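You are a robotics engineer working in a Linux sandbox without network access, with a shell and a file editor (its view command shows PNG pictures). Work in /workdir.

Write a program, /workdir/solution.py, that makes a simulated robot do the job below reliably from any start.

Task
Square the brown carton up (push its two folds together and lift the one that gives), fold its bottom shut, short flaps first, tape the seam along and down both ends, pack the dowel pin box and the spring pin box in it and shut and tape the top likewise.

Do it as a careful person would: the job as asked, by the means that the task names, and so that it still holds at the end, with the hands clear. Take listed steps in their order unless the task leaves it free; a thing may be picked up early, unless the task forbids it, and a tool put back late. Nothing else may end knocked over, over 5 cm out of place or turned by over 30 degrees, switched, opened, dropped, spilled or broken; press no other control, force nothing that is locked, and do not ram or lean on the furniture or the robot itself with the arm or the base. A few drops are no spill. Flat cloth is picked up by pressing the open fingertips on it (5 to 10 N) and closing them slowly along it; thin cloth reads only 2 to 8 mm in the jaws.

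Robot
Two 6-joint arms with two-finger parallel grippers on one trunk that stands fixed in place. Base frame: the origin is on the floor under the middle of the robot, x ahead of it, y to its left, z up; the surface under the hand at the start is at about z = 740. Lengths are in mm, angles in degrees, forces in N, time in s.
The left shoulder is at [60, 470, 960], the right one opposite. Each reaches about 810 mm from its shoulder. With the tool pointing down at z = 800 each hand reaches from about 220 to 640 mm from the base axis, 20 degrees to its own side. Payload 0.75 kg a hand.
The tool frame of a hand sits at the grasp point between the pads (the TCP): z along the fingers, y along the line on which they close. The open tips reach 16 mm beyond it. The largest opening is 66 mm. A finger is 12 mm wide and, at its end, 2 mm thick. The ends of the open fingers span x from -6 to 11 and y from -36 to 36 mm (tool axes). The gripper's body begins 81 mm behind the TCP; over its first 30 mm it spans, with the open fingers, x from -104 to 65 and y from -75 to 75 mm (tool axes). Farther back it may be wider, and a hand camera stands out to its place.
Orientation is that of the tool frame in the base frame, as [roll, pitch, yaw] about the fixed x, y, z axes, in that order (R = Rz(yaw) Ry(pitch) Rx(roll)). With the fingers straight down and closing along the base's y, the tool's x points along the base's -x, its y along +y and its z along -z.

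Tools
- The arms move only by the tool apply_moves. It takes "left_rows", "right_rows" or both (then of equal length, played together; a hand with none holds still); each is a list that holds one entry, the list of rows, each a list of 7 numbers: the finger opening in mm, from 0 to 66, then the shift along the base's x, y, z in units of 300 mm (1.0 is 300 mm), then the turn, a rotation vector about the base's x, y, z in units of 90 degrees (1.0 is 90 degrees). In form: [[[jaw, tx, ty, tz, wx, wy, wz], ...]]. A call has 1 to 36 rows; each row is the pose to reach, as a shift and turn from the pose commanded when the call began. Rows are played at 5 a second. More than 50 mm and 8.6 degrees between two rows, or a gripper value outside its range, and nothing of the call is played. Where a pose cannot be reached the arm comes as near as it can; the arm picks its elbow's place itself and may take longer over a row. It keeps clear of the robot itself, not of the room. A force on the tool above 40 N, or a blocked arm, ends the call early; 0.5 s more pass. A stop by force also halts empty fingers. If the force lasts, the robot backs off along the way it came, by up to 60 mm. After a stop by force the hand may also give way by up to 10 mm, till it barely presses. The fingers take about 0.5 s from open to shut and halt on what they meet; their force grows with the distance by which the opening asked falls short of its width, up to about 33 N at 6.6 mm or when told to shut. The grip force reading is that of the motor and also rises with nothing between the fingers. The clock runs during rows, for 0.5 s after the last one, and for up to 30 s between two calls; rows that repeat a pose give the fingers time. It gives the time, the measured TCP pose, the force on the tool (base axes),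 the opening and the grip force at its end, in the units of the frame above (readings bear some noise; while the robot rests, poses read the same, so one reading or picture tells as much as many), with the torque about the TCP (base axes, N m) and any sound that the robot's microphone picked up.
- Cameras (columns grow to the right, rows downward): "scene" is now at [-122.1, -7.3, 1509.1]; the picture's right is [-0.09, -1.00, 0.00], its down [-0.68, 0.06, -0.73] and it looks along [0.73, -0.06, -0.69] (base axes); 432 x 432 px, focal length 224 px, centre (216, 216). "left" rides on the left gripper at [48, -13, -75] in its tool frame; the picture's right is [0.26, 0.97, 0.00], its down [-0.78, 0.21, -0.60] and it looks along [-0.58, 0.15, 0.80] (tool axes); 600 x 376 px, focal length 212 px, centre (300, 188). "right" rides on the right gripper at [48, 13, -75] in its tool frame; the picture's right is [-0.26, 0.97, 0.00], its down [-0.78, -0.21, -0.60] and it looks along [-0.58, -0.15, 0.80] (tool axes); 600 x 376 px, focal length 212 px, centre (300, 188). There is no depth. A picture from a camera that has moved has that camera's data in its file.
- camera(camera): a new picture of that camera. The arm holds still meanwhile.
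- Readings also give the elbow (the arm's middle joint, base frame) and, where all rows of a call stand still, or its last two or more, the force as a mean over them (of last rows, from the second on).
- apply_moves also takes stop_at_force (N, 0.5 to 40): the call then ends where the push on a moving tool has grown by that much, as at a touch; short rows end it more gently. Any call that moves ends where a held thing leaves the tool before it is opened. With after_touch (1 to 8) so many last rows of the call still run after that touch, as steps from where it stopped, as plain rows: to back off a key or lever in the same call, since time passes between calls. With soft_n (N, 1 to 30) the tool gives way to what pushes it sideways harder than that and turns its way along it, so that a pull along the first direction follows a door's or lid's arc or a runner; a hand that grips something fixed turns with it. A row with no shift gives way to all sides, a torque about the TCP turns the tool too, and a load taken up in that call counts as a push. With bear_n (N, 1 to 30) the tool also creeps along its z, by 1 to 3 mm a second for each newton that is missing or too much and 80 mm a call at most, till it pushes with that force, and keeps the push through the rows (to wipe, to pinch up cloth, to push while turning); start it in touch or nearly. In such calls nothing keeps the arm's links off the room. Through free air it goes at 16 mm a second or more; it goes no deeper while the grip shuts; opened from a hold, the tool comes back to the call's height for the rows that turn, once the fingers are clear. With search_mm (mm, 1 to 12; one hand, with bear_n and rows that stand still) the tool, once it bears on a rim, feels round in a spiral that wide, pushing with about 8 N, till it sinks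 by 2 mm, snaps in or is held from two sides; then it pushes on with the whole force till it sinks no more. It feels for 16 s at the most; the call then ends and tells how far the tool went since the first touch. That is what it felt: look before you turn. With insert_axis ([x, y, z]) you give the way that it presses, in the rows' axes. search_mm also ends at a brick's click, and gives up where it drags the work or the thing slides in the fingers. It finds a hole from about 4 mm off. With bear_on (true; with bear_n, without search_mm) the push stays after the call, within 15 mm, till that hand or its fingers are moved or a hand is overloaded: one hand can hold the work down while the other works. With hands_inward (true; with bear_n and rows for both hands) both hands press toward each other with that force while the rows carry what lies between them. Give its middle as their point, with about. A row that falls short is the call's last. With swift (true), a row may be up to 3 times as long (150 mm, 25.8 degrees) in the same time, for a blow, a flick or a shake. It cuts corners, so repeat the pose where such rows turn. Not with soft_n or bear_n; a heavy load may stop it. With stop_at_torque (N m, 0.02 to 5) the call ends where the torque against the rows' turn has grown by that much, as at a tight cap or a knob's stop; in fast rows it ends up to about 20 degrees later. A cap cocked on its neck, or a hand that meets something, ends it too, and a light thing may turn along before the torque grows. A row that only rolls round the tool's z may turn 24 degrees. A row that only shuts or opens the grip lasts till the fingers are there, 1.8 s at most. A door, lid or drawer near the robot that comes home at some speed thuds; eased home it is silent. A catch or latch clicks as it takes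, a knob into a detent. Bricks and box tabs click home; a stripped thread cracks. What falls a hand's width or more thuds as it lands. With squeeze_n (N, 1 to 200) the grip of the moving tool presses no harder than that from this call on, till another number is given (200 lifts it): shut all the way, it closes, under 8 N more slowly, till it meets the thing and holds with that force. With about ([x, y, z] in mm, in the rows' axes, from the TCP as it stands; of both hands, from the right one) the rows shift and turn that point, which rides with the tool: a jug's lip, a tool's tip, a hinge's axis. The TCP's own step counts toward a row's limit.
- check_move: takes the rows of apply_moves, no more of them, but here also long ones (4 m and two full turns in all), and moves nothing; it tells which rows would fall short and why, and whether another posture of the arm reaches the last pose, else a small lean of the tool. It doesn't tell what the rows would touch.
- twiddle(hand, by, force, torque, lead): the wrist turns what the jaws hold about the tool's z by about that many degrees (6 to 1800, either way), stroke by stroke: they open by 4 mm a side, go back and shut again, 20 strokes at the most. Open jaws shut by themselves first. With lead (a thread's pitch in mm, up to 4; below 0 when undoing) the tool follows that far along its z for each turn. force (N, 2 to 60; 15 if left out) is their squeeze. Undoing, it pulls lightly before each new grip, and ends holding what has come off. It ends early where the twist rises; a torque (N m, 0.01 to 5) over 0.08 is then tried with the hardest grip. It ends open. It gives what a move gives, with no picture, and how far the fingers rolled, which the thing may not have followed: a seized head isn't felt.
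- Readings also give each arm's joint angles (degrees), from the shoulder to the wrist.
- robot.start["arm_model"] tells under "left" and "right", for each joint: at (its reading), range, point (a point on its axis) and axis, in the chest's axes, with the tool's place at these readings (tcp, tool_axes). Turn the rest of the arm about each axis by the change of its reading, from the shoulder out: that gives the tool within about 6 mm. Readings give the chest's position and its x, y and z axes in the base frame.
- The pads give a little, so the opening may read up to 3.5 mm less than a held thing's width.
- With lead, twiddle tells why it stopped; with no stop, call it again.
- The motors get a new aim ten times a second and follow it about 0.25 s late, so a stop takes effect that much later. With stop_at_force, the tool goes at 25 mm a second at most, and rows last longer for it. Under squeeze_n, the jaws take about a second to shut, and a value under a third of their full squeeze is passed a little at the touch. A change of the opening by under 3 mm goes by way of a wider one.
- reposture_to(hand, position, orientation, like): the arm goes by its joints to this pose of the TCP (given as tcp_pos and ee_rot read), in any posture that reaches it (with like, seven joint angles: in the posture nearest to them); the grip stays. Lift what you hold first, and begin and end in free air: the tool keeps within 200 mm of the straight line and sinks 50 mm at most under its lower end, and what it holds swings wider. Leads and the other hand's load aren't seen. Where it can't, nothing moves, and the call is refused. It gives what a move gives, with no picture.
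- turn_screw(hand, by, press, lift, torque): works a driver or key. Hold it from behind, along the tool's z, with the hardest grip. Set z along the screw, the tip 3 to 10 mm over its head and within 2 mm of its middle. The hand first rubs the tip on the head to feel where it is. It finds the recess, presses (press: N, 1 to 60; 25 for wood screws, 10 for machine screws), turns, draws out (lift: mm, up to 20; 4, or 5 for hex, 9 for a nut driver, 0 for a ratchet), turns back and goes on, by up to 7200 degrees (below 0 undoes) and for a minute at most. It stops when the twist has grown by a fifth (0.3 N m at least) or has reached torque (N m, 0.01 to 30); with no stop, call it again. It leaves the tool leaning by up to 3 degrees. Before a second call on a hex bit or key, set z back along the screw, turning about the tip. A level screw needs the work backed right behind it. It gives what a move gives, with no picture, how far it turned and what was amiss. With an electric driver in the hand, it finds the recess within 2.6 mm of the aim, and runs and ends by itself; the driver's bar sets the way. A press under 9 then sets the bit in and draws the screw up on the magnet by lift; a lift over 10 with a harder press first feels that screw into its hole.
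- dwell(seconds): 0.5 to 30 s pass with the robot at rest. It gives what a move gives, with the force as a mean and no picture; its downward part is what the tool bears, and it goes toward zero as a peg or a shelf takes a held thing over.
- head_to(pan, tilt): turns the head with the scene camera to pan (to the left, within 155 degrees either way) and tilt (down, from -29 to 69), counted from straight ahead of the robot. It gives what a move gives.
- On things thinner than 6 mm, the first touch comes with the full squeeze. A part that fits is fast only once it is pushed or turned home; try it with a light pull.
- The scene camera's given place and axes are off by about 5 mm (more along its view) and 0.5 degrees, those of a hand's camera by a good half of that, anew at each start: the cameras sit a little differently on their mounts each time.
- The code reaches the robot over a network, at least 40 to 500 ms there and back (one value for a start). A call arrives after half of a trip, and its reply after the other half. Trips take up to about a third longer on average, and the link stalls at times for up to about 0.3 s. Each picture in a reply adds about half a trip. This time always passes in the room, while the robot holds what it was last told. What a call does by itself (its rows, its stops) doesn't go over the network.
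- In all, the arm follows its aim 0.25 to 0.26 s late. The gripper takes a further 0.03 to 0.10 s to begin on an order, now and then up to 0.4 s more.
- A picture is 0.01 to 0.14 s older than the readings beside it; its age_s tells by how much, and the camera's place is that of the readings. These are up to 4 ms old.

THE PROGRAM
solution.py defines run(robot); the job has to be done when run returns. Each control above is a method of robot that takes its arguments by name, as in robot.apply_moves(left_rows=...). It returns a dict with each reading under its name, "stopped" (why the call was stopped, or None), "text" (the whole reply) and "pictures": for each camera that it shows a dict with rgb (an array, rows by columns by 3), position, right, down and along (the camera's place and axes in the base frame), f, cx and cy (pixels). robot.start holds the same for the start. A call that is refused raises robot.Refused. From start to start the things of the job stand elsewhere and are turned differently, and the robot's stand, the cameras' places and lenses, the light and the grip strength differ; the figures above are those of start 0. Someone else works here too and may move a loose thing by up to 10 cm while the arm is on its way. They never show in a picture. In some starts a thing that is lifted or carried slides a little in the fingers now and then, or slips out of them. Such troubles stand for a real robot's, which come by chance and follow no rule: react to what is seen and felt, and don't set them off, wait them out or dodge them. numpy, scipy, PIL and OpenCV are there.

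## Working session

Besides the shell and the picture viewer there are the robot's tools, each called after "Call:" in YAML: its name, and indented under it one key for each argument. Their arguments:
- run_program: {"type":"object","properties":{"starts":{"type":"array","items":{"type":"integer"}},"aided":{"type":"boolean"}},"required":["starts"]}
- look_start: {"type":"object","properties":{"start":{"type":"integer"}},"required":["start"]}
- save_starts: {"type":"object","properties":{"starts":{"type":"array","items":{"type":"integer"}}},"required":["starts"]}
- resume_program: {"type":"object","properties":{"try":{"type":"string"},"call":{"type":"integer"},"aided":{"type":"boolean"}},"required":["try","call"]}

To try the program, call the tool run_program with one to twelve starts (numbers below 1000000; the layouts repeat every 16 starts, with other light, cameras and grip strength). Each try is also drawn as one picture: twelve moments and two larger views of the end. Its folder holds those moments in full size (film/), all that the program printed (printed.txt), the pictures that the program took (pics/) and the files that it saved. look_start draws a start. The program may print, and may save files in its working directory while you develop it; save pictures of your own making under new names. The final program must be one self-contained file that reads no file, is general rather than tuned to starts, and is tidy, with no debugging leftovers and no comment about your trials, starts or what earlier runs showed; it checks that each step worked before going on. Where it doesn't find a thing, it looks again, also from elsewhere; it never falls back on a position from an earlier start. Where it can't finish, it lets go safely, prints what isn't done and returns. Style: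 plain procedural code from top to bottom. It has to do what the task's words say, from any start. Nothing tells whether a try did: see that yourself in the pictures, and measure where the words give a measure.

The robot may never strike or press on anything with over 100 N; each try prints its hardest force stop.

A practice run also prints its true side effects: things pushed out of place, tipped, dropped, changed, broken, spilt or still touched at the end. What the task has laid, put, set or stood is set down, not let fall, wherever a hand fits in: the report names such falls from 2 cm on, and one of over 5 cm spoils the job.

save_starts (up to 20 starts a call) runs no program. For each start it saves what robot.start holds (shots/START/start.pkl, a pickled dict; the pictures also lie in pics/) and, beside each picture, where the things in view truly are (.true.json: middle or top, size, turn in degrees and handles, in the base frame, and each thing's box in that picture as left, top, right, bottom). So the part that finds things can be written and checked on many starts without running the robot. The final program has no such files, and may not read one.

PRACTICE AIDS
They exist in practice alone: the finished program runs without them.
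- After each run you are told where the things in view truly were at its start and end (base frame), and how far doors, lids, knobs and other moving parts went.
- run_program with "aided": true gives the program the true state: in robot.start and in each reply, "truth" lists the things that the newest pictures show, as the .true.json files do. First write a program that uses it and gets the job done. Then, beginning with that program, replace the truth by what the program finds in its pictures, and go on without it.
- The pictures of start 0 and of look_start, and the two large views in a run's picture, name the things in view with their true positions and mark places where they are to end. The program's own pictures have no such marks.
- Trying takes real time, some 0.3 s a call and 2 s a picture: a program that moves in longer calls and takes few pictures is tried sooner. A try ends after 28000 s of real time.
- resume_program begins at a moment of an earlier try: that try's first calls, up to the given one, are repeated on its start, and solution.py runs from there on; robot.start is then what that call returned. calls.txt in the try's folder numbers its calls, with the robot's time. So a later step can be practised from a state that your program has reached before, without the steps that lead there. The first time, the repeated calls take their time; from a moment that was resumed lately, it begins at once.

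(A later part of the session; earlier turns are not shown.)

View /workdir/view/e118.png

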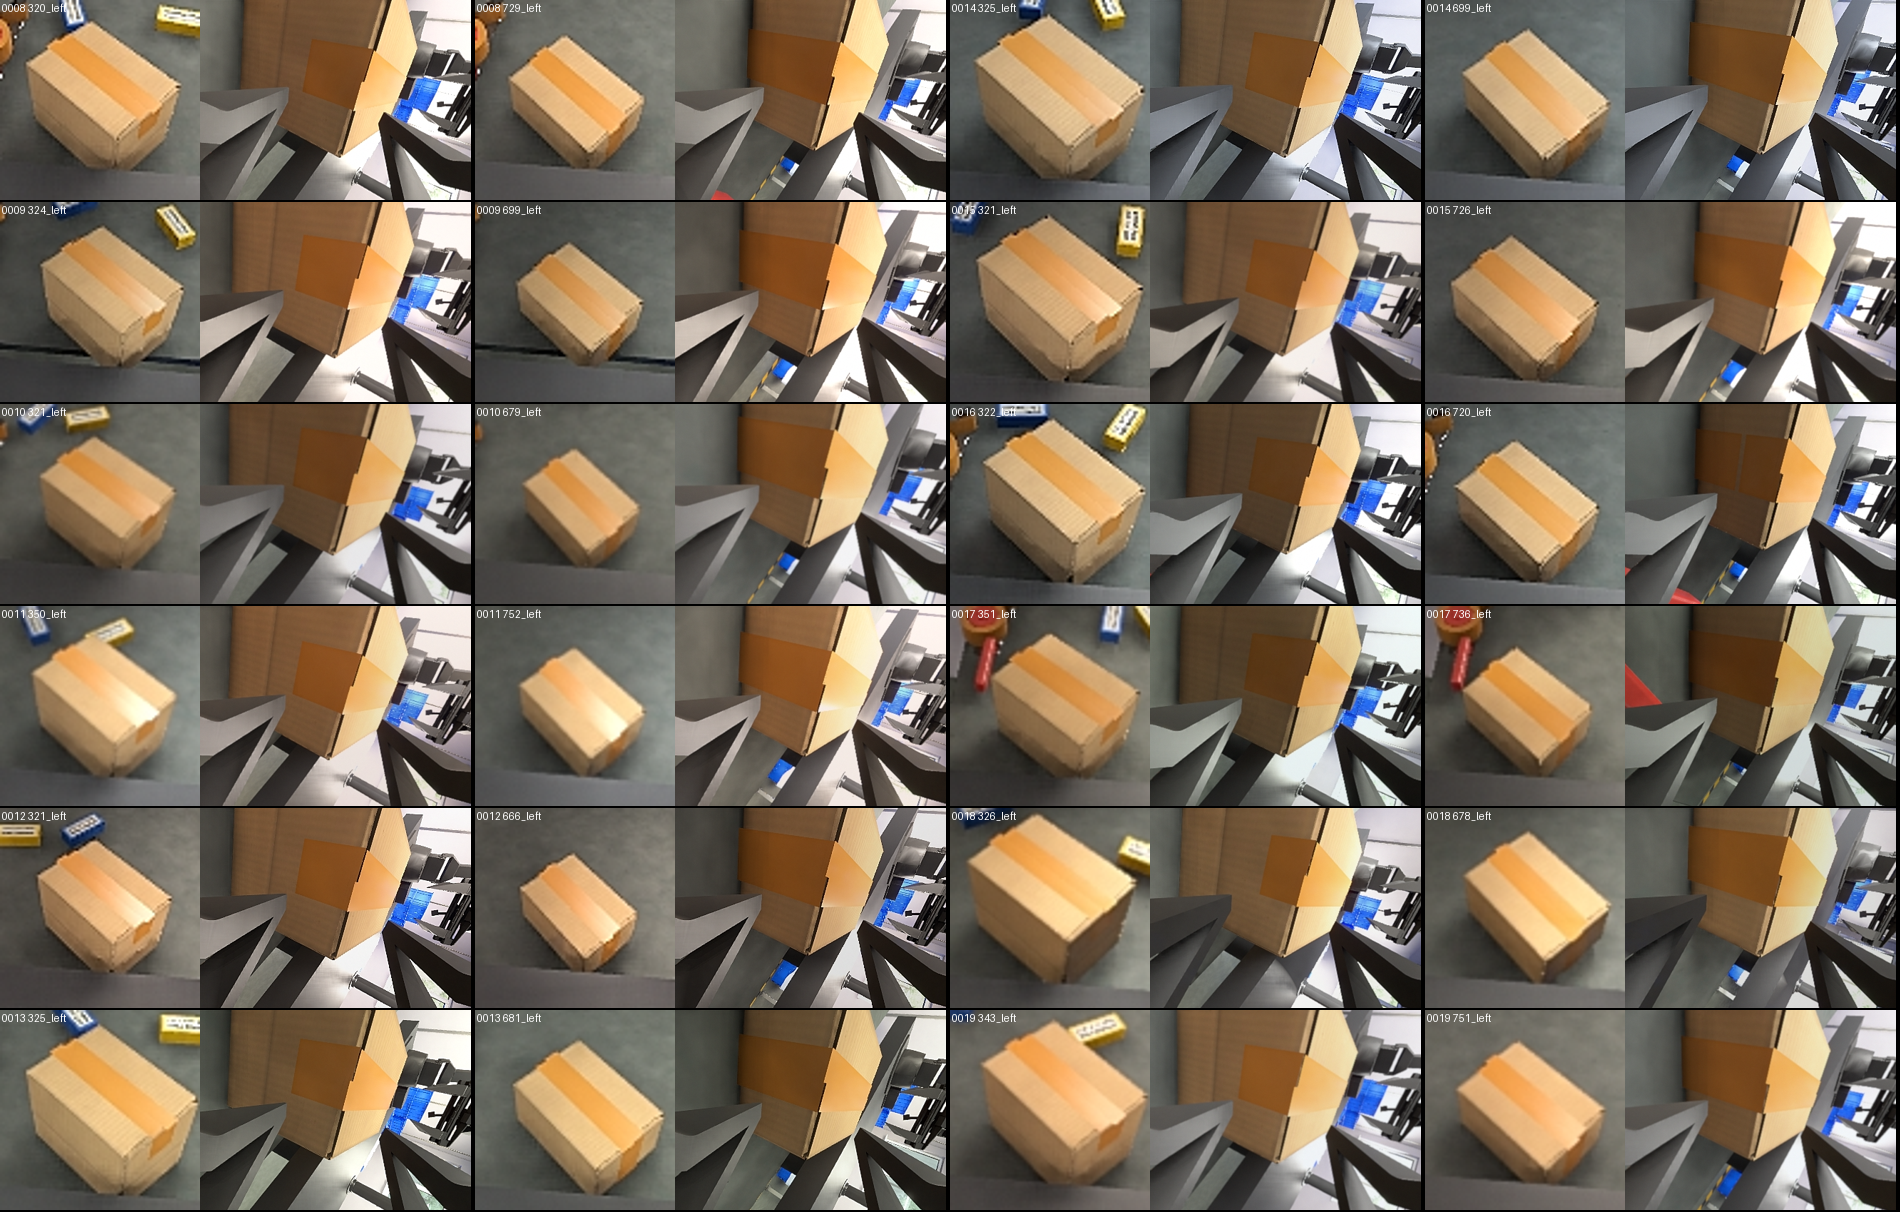

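View /workdir/view/n118.png

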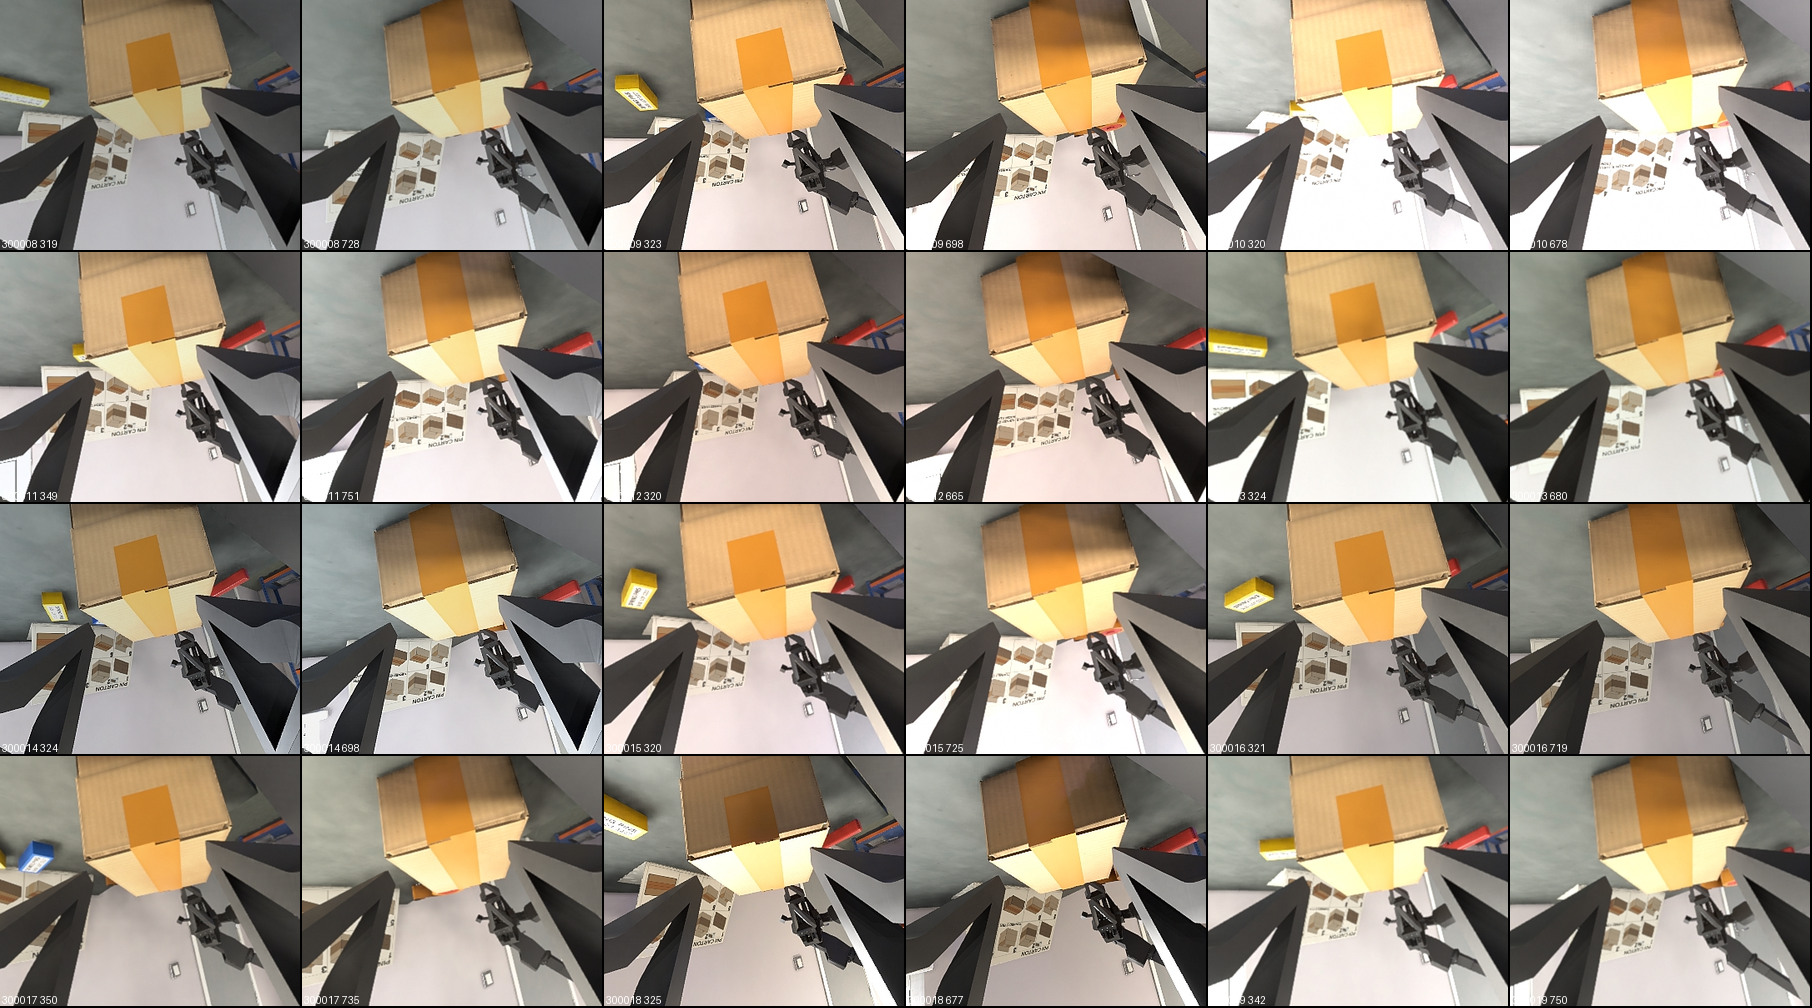

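View /workdir/view/i118.png

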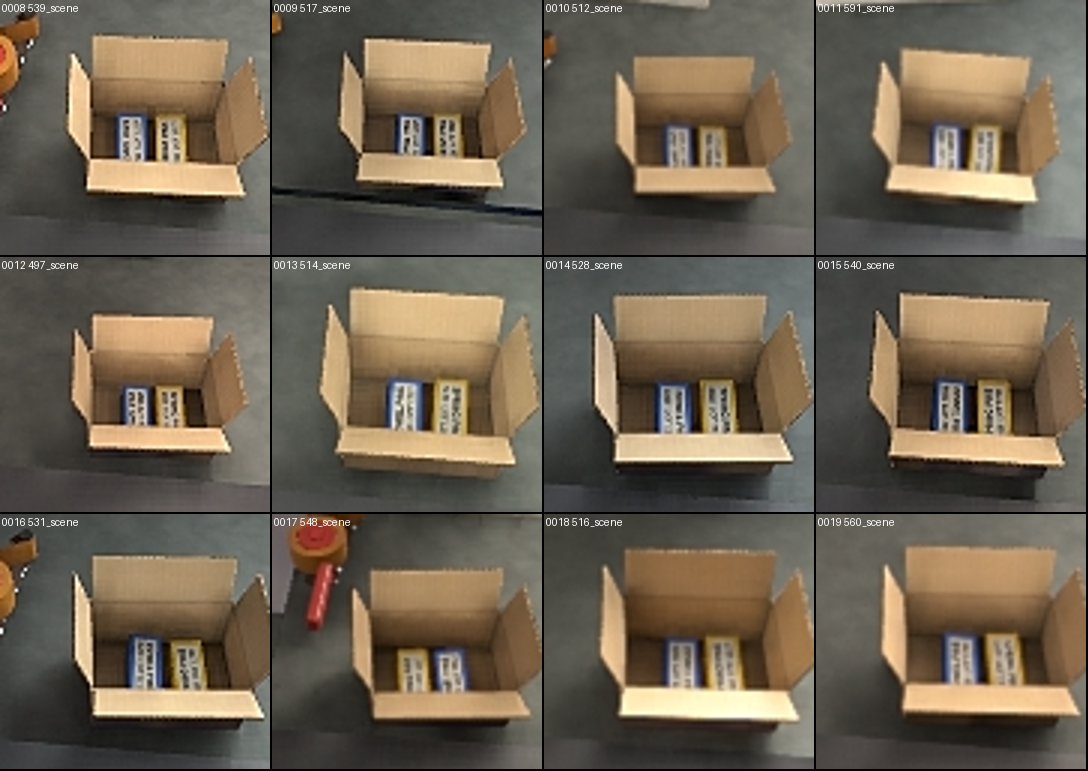

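View /workdir/runs/118_start300011/film.png

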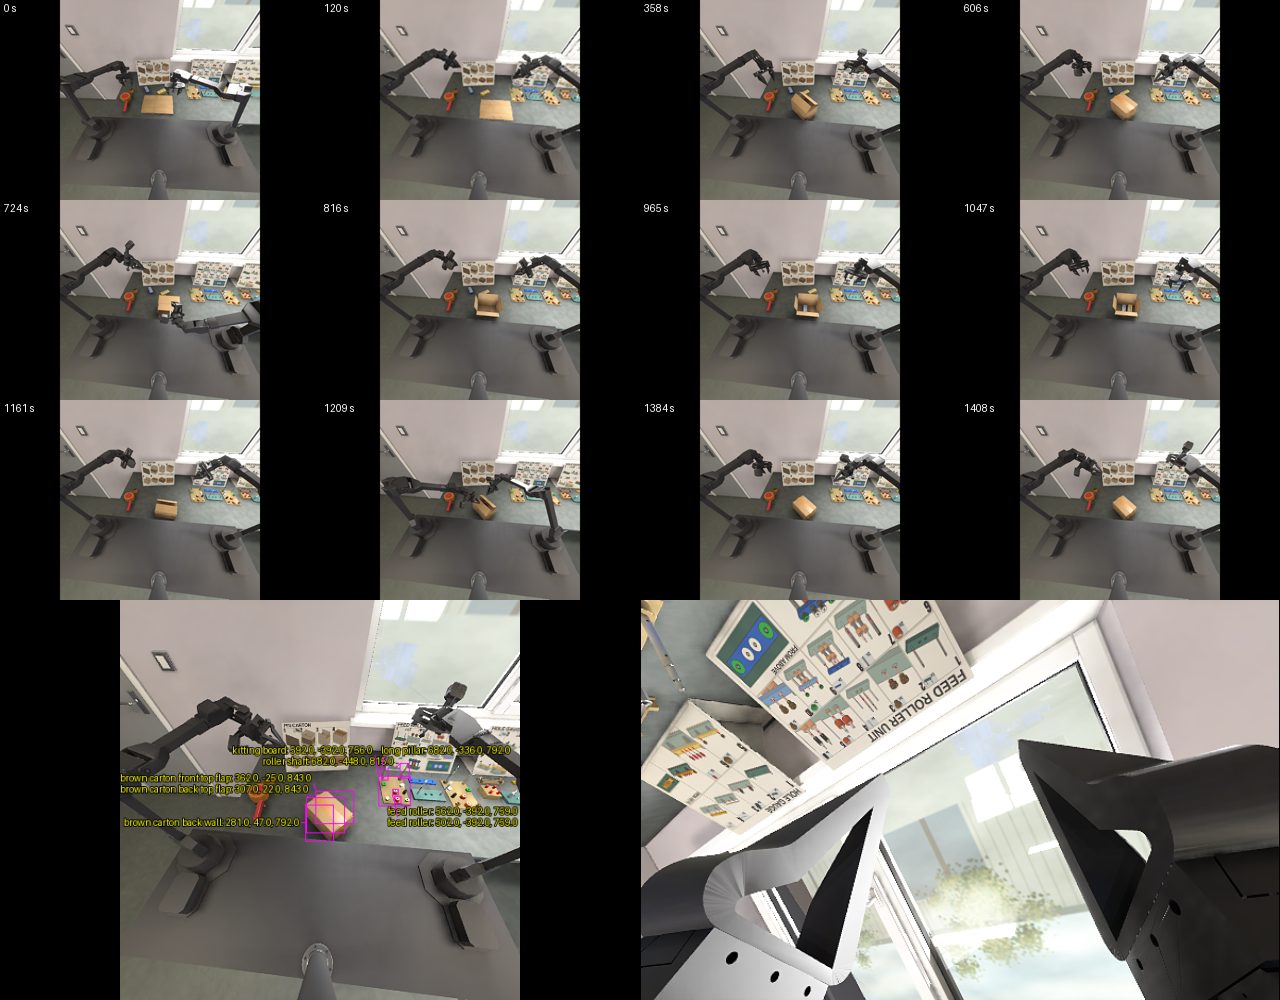

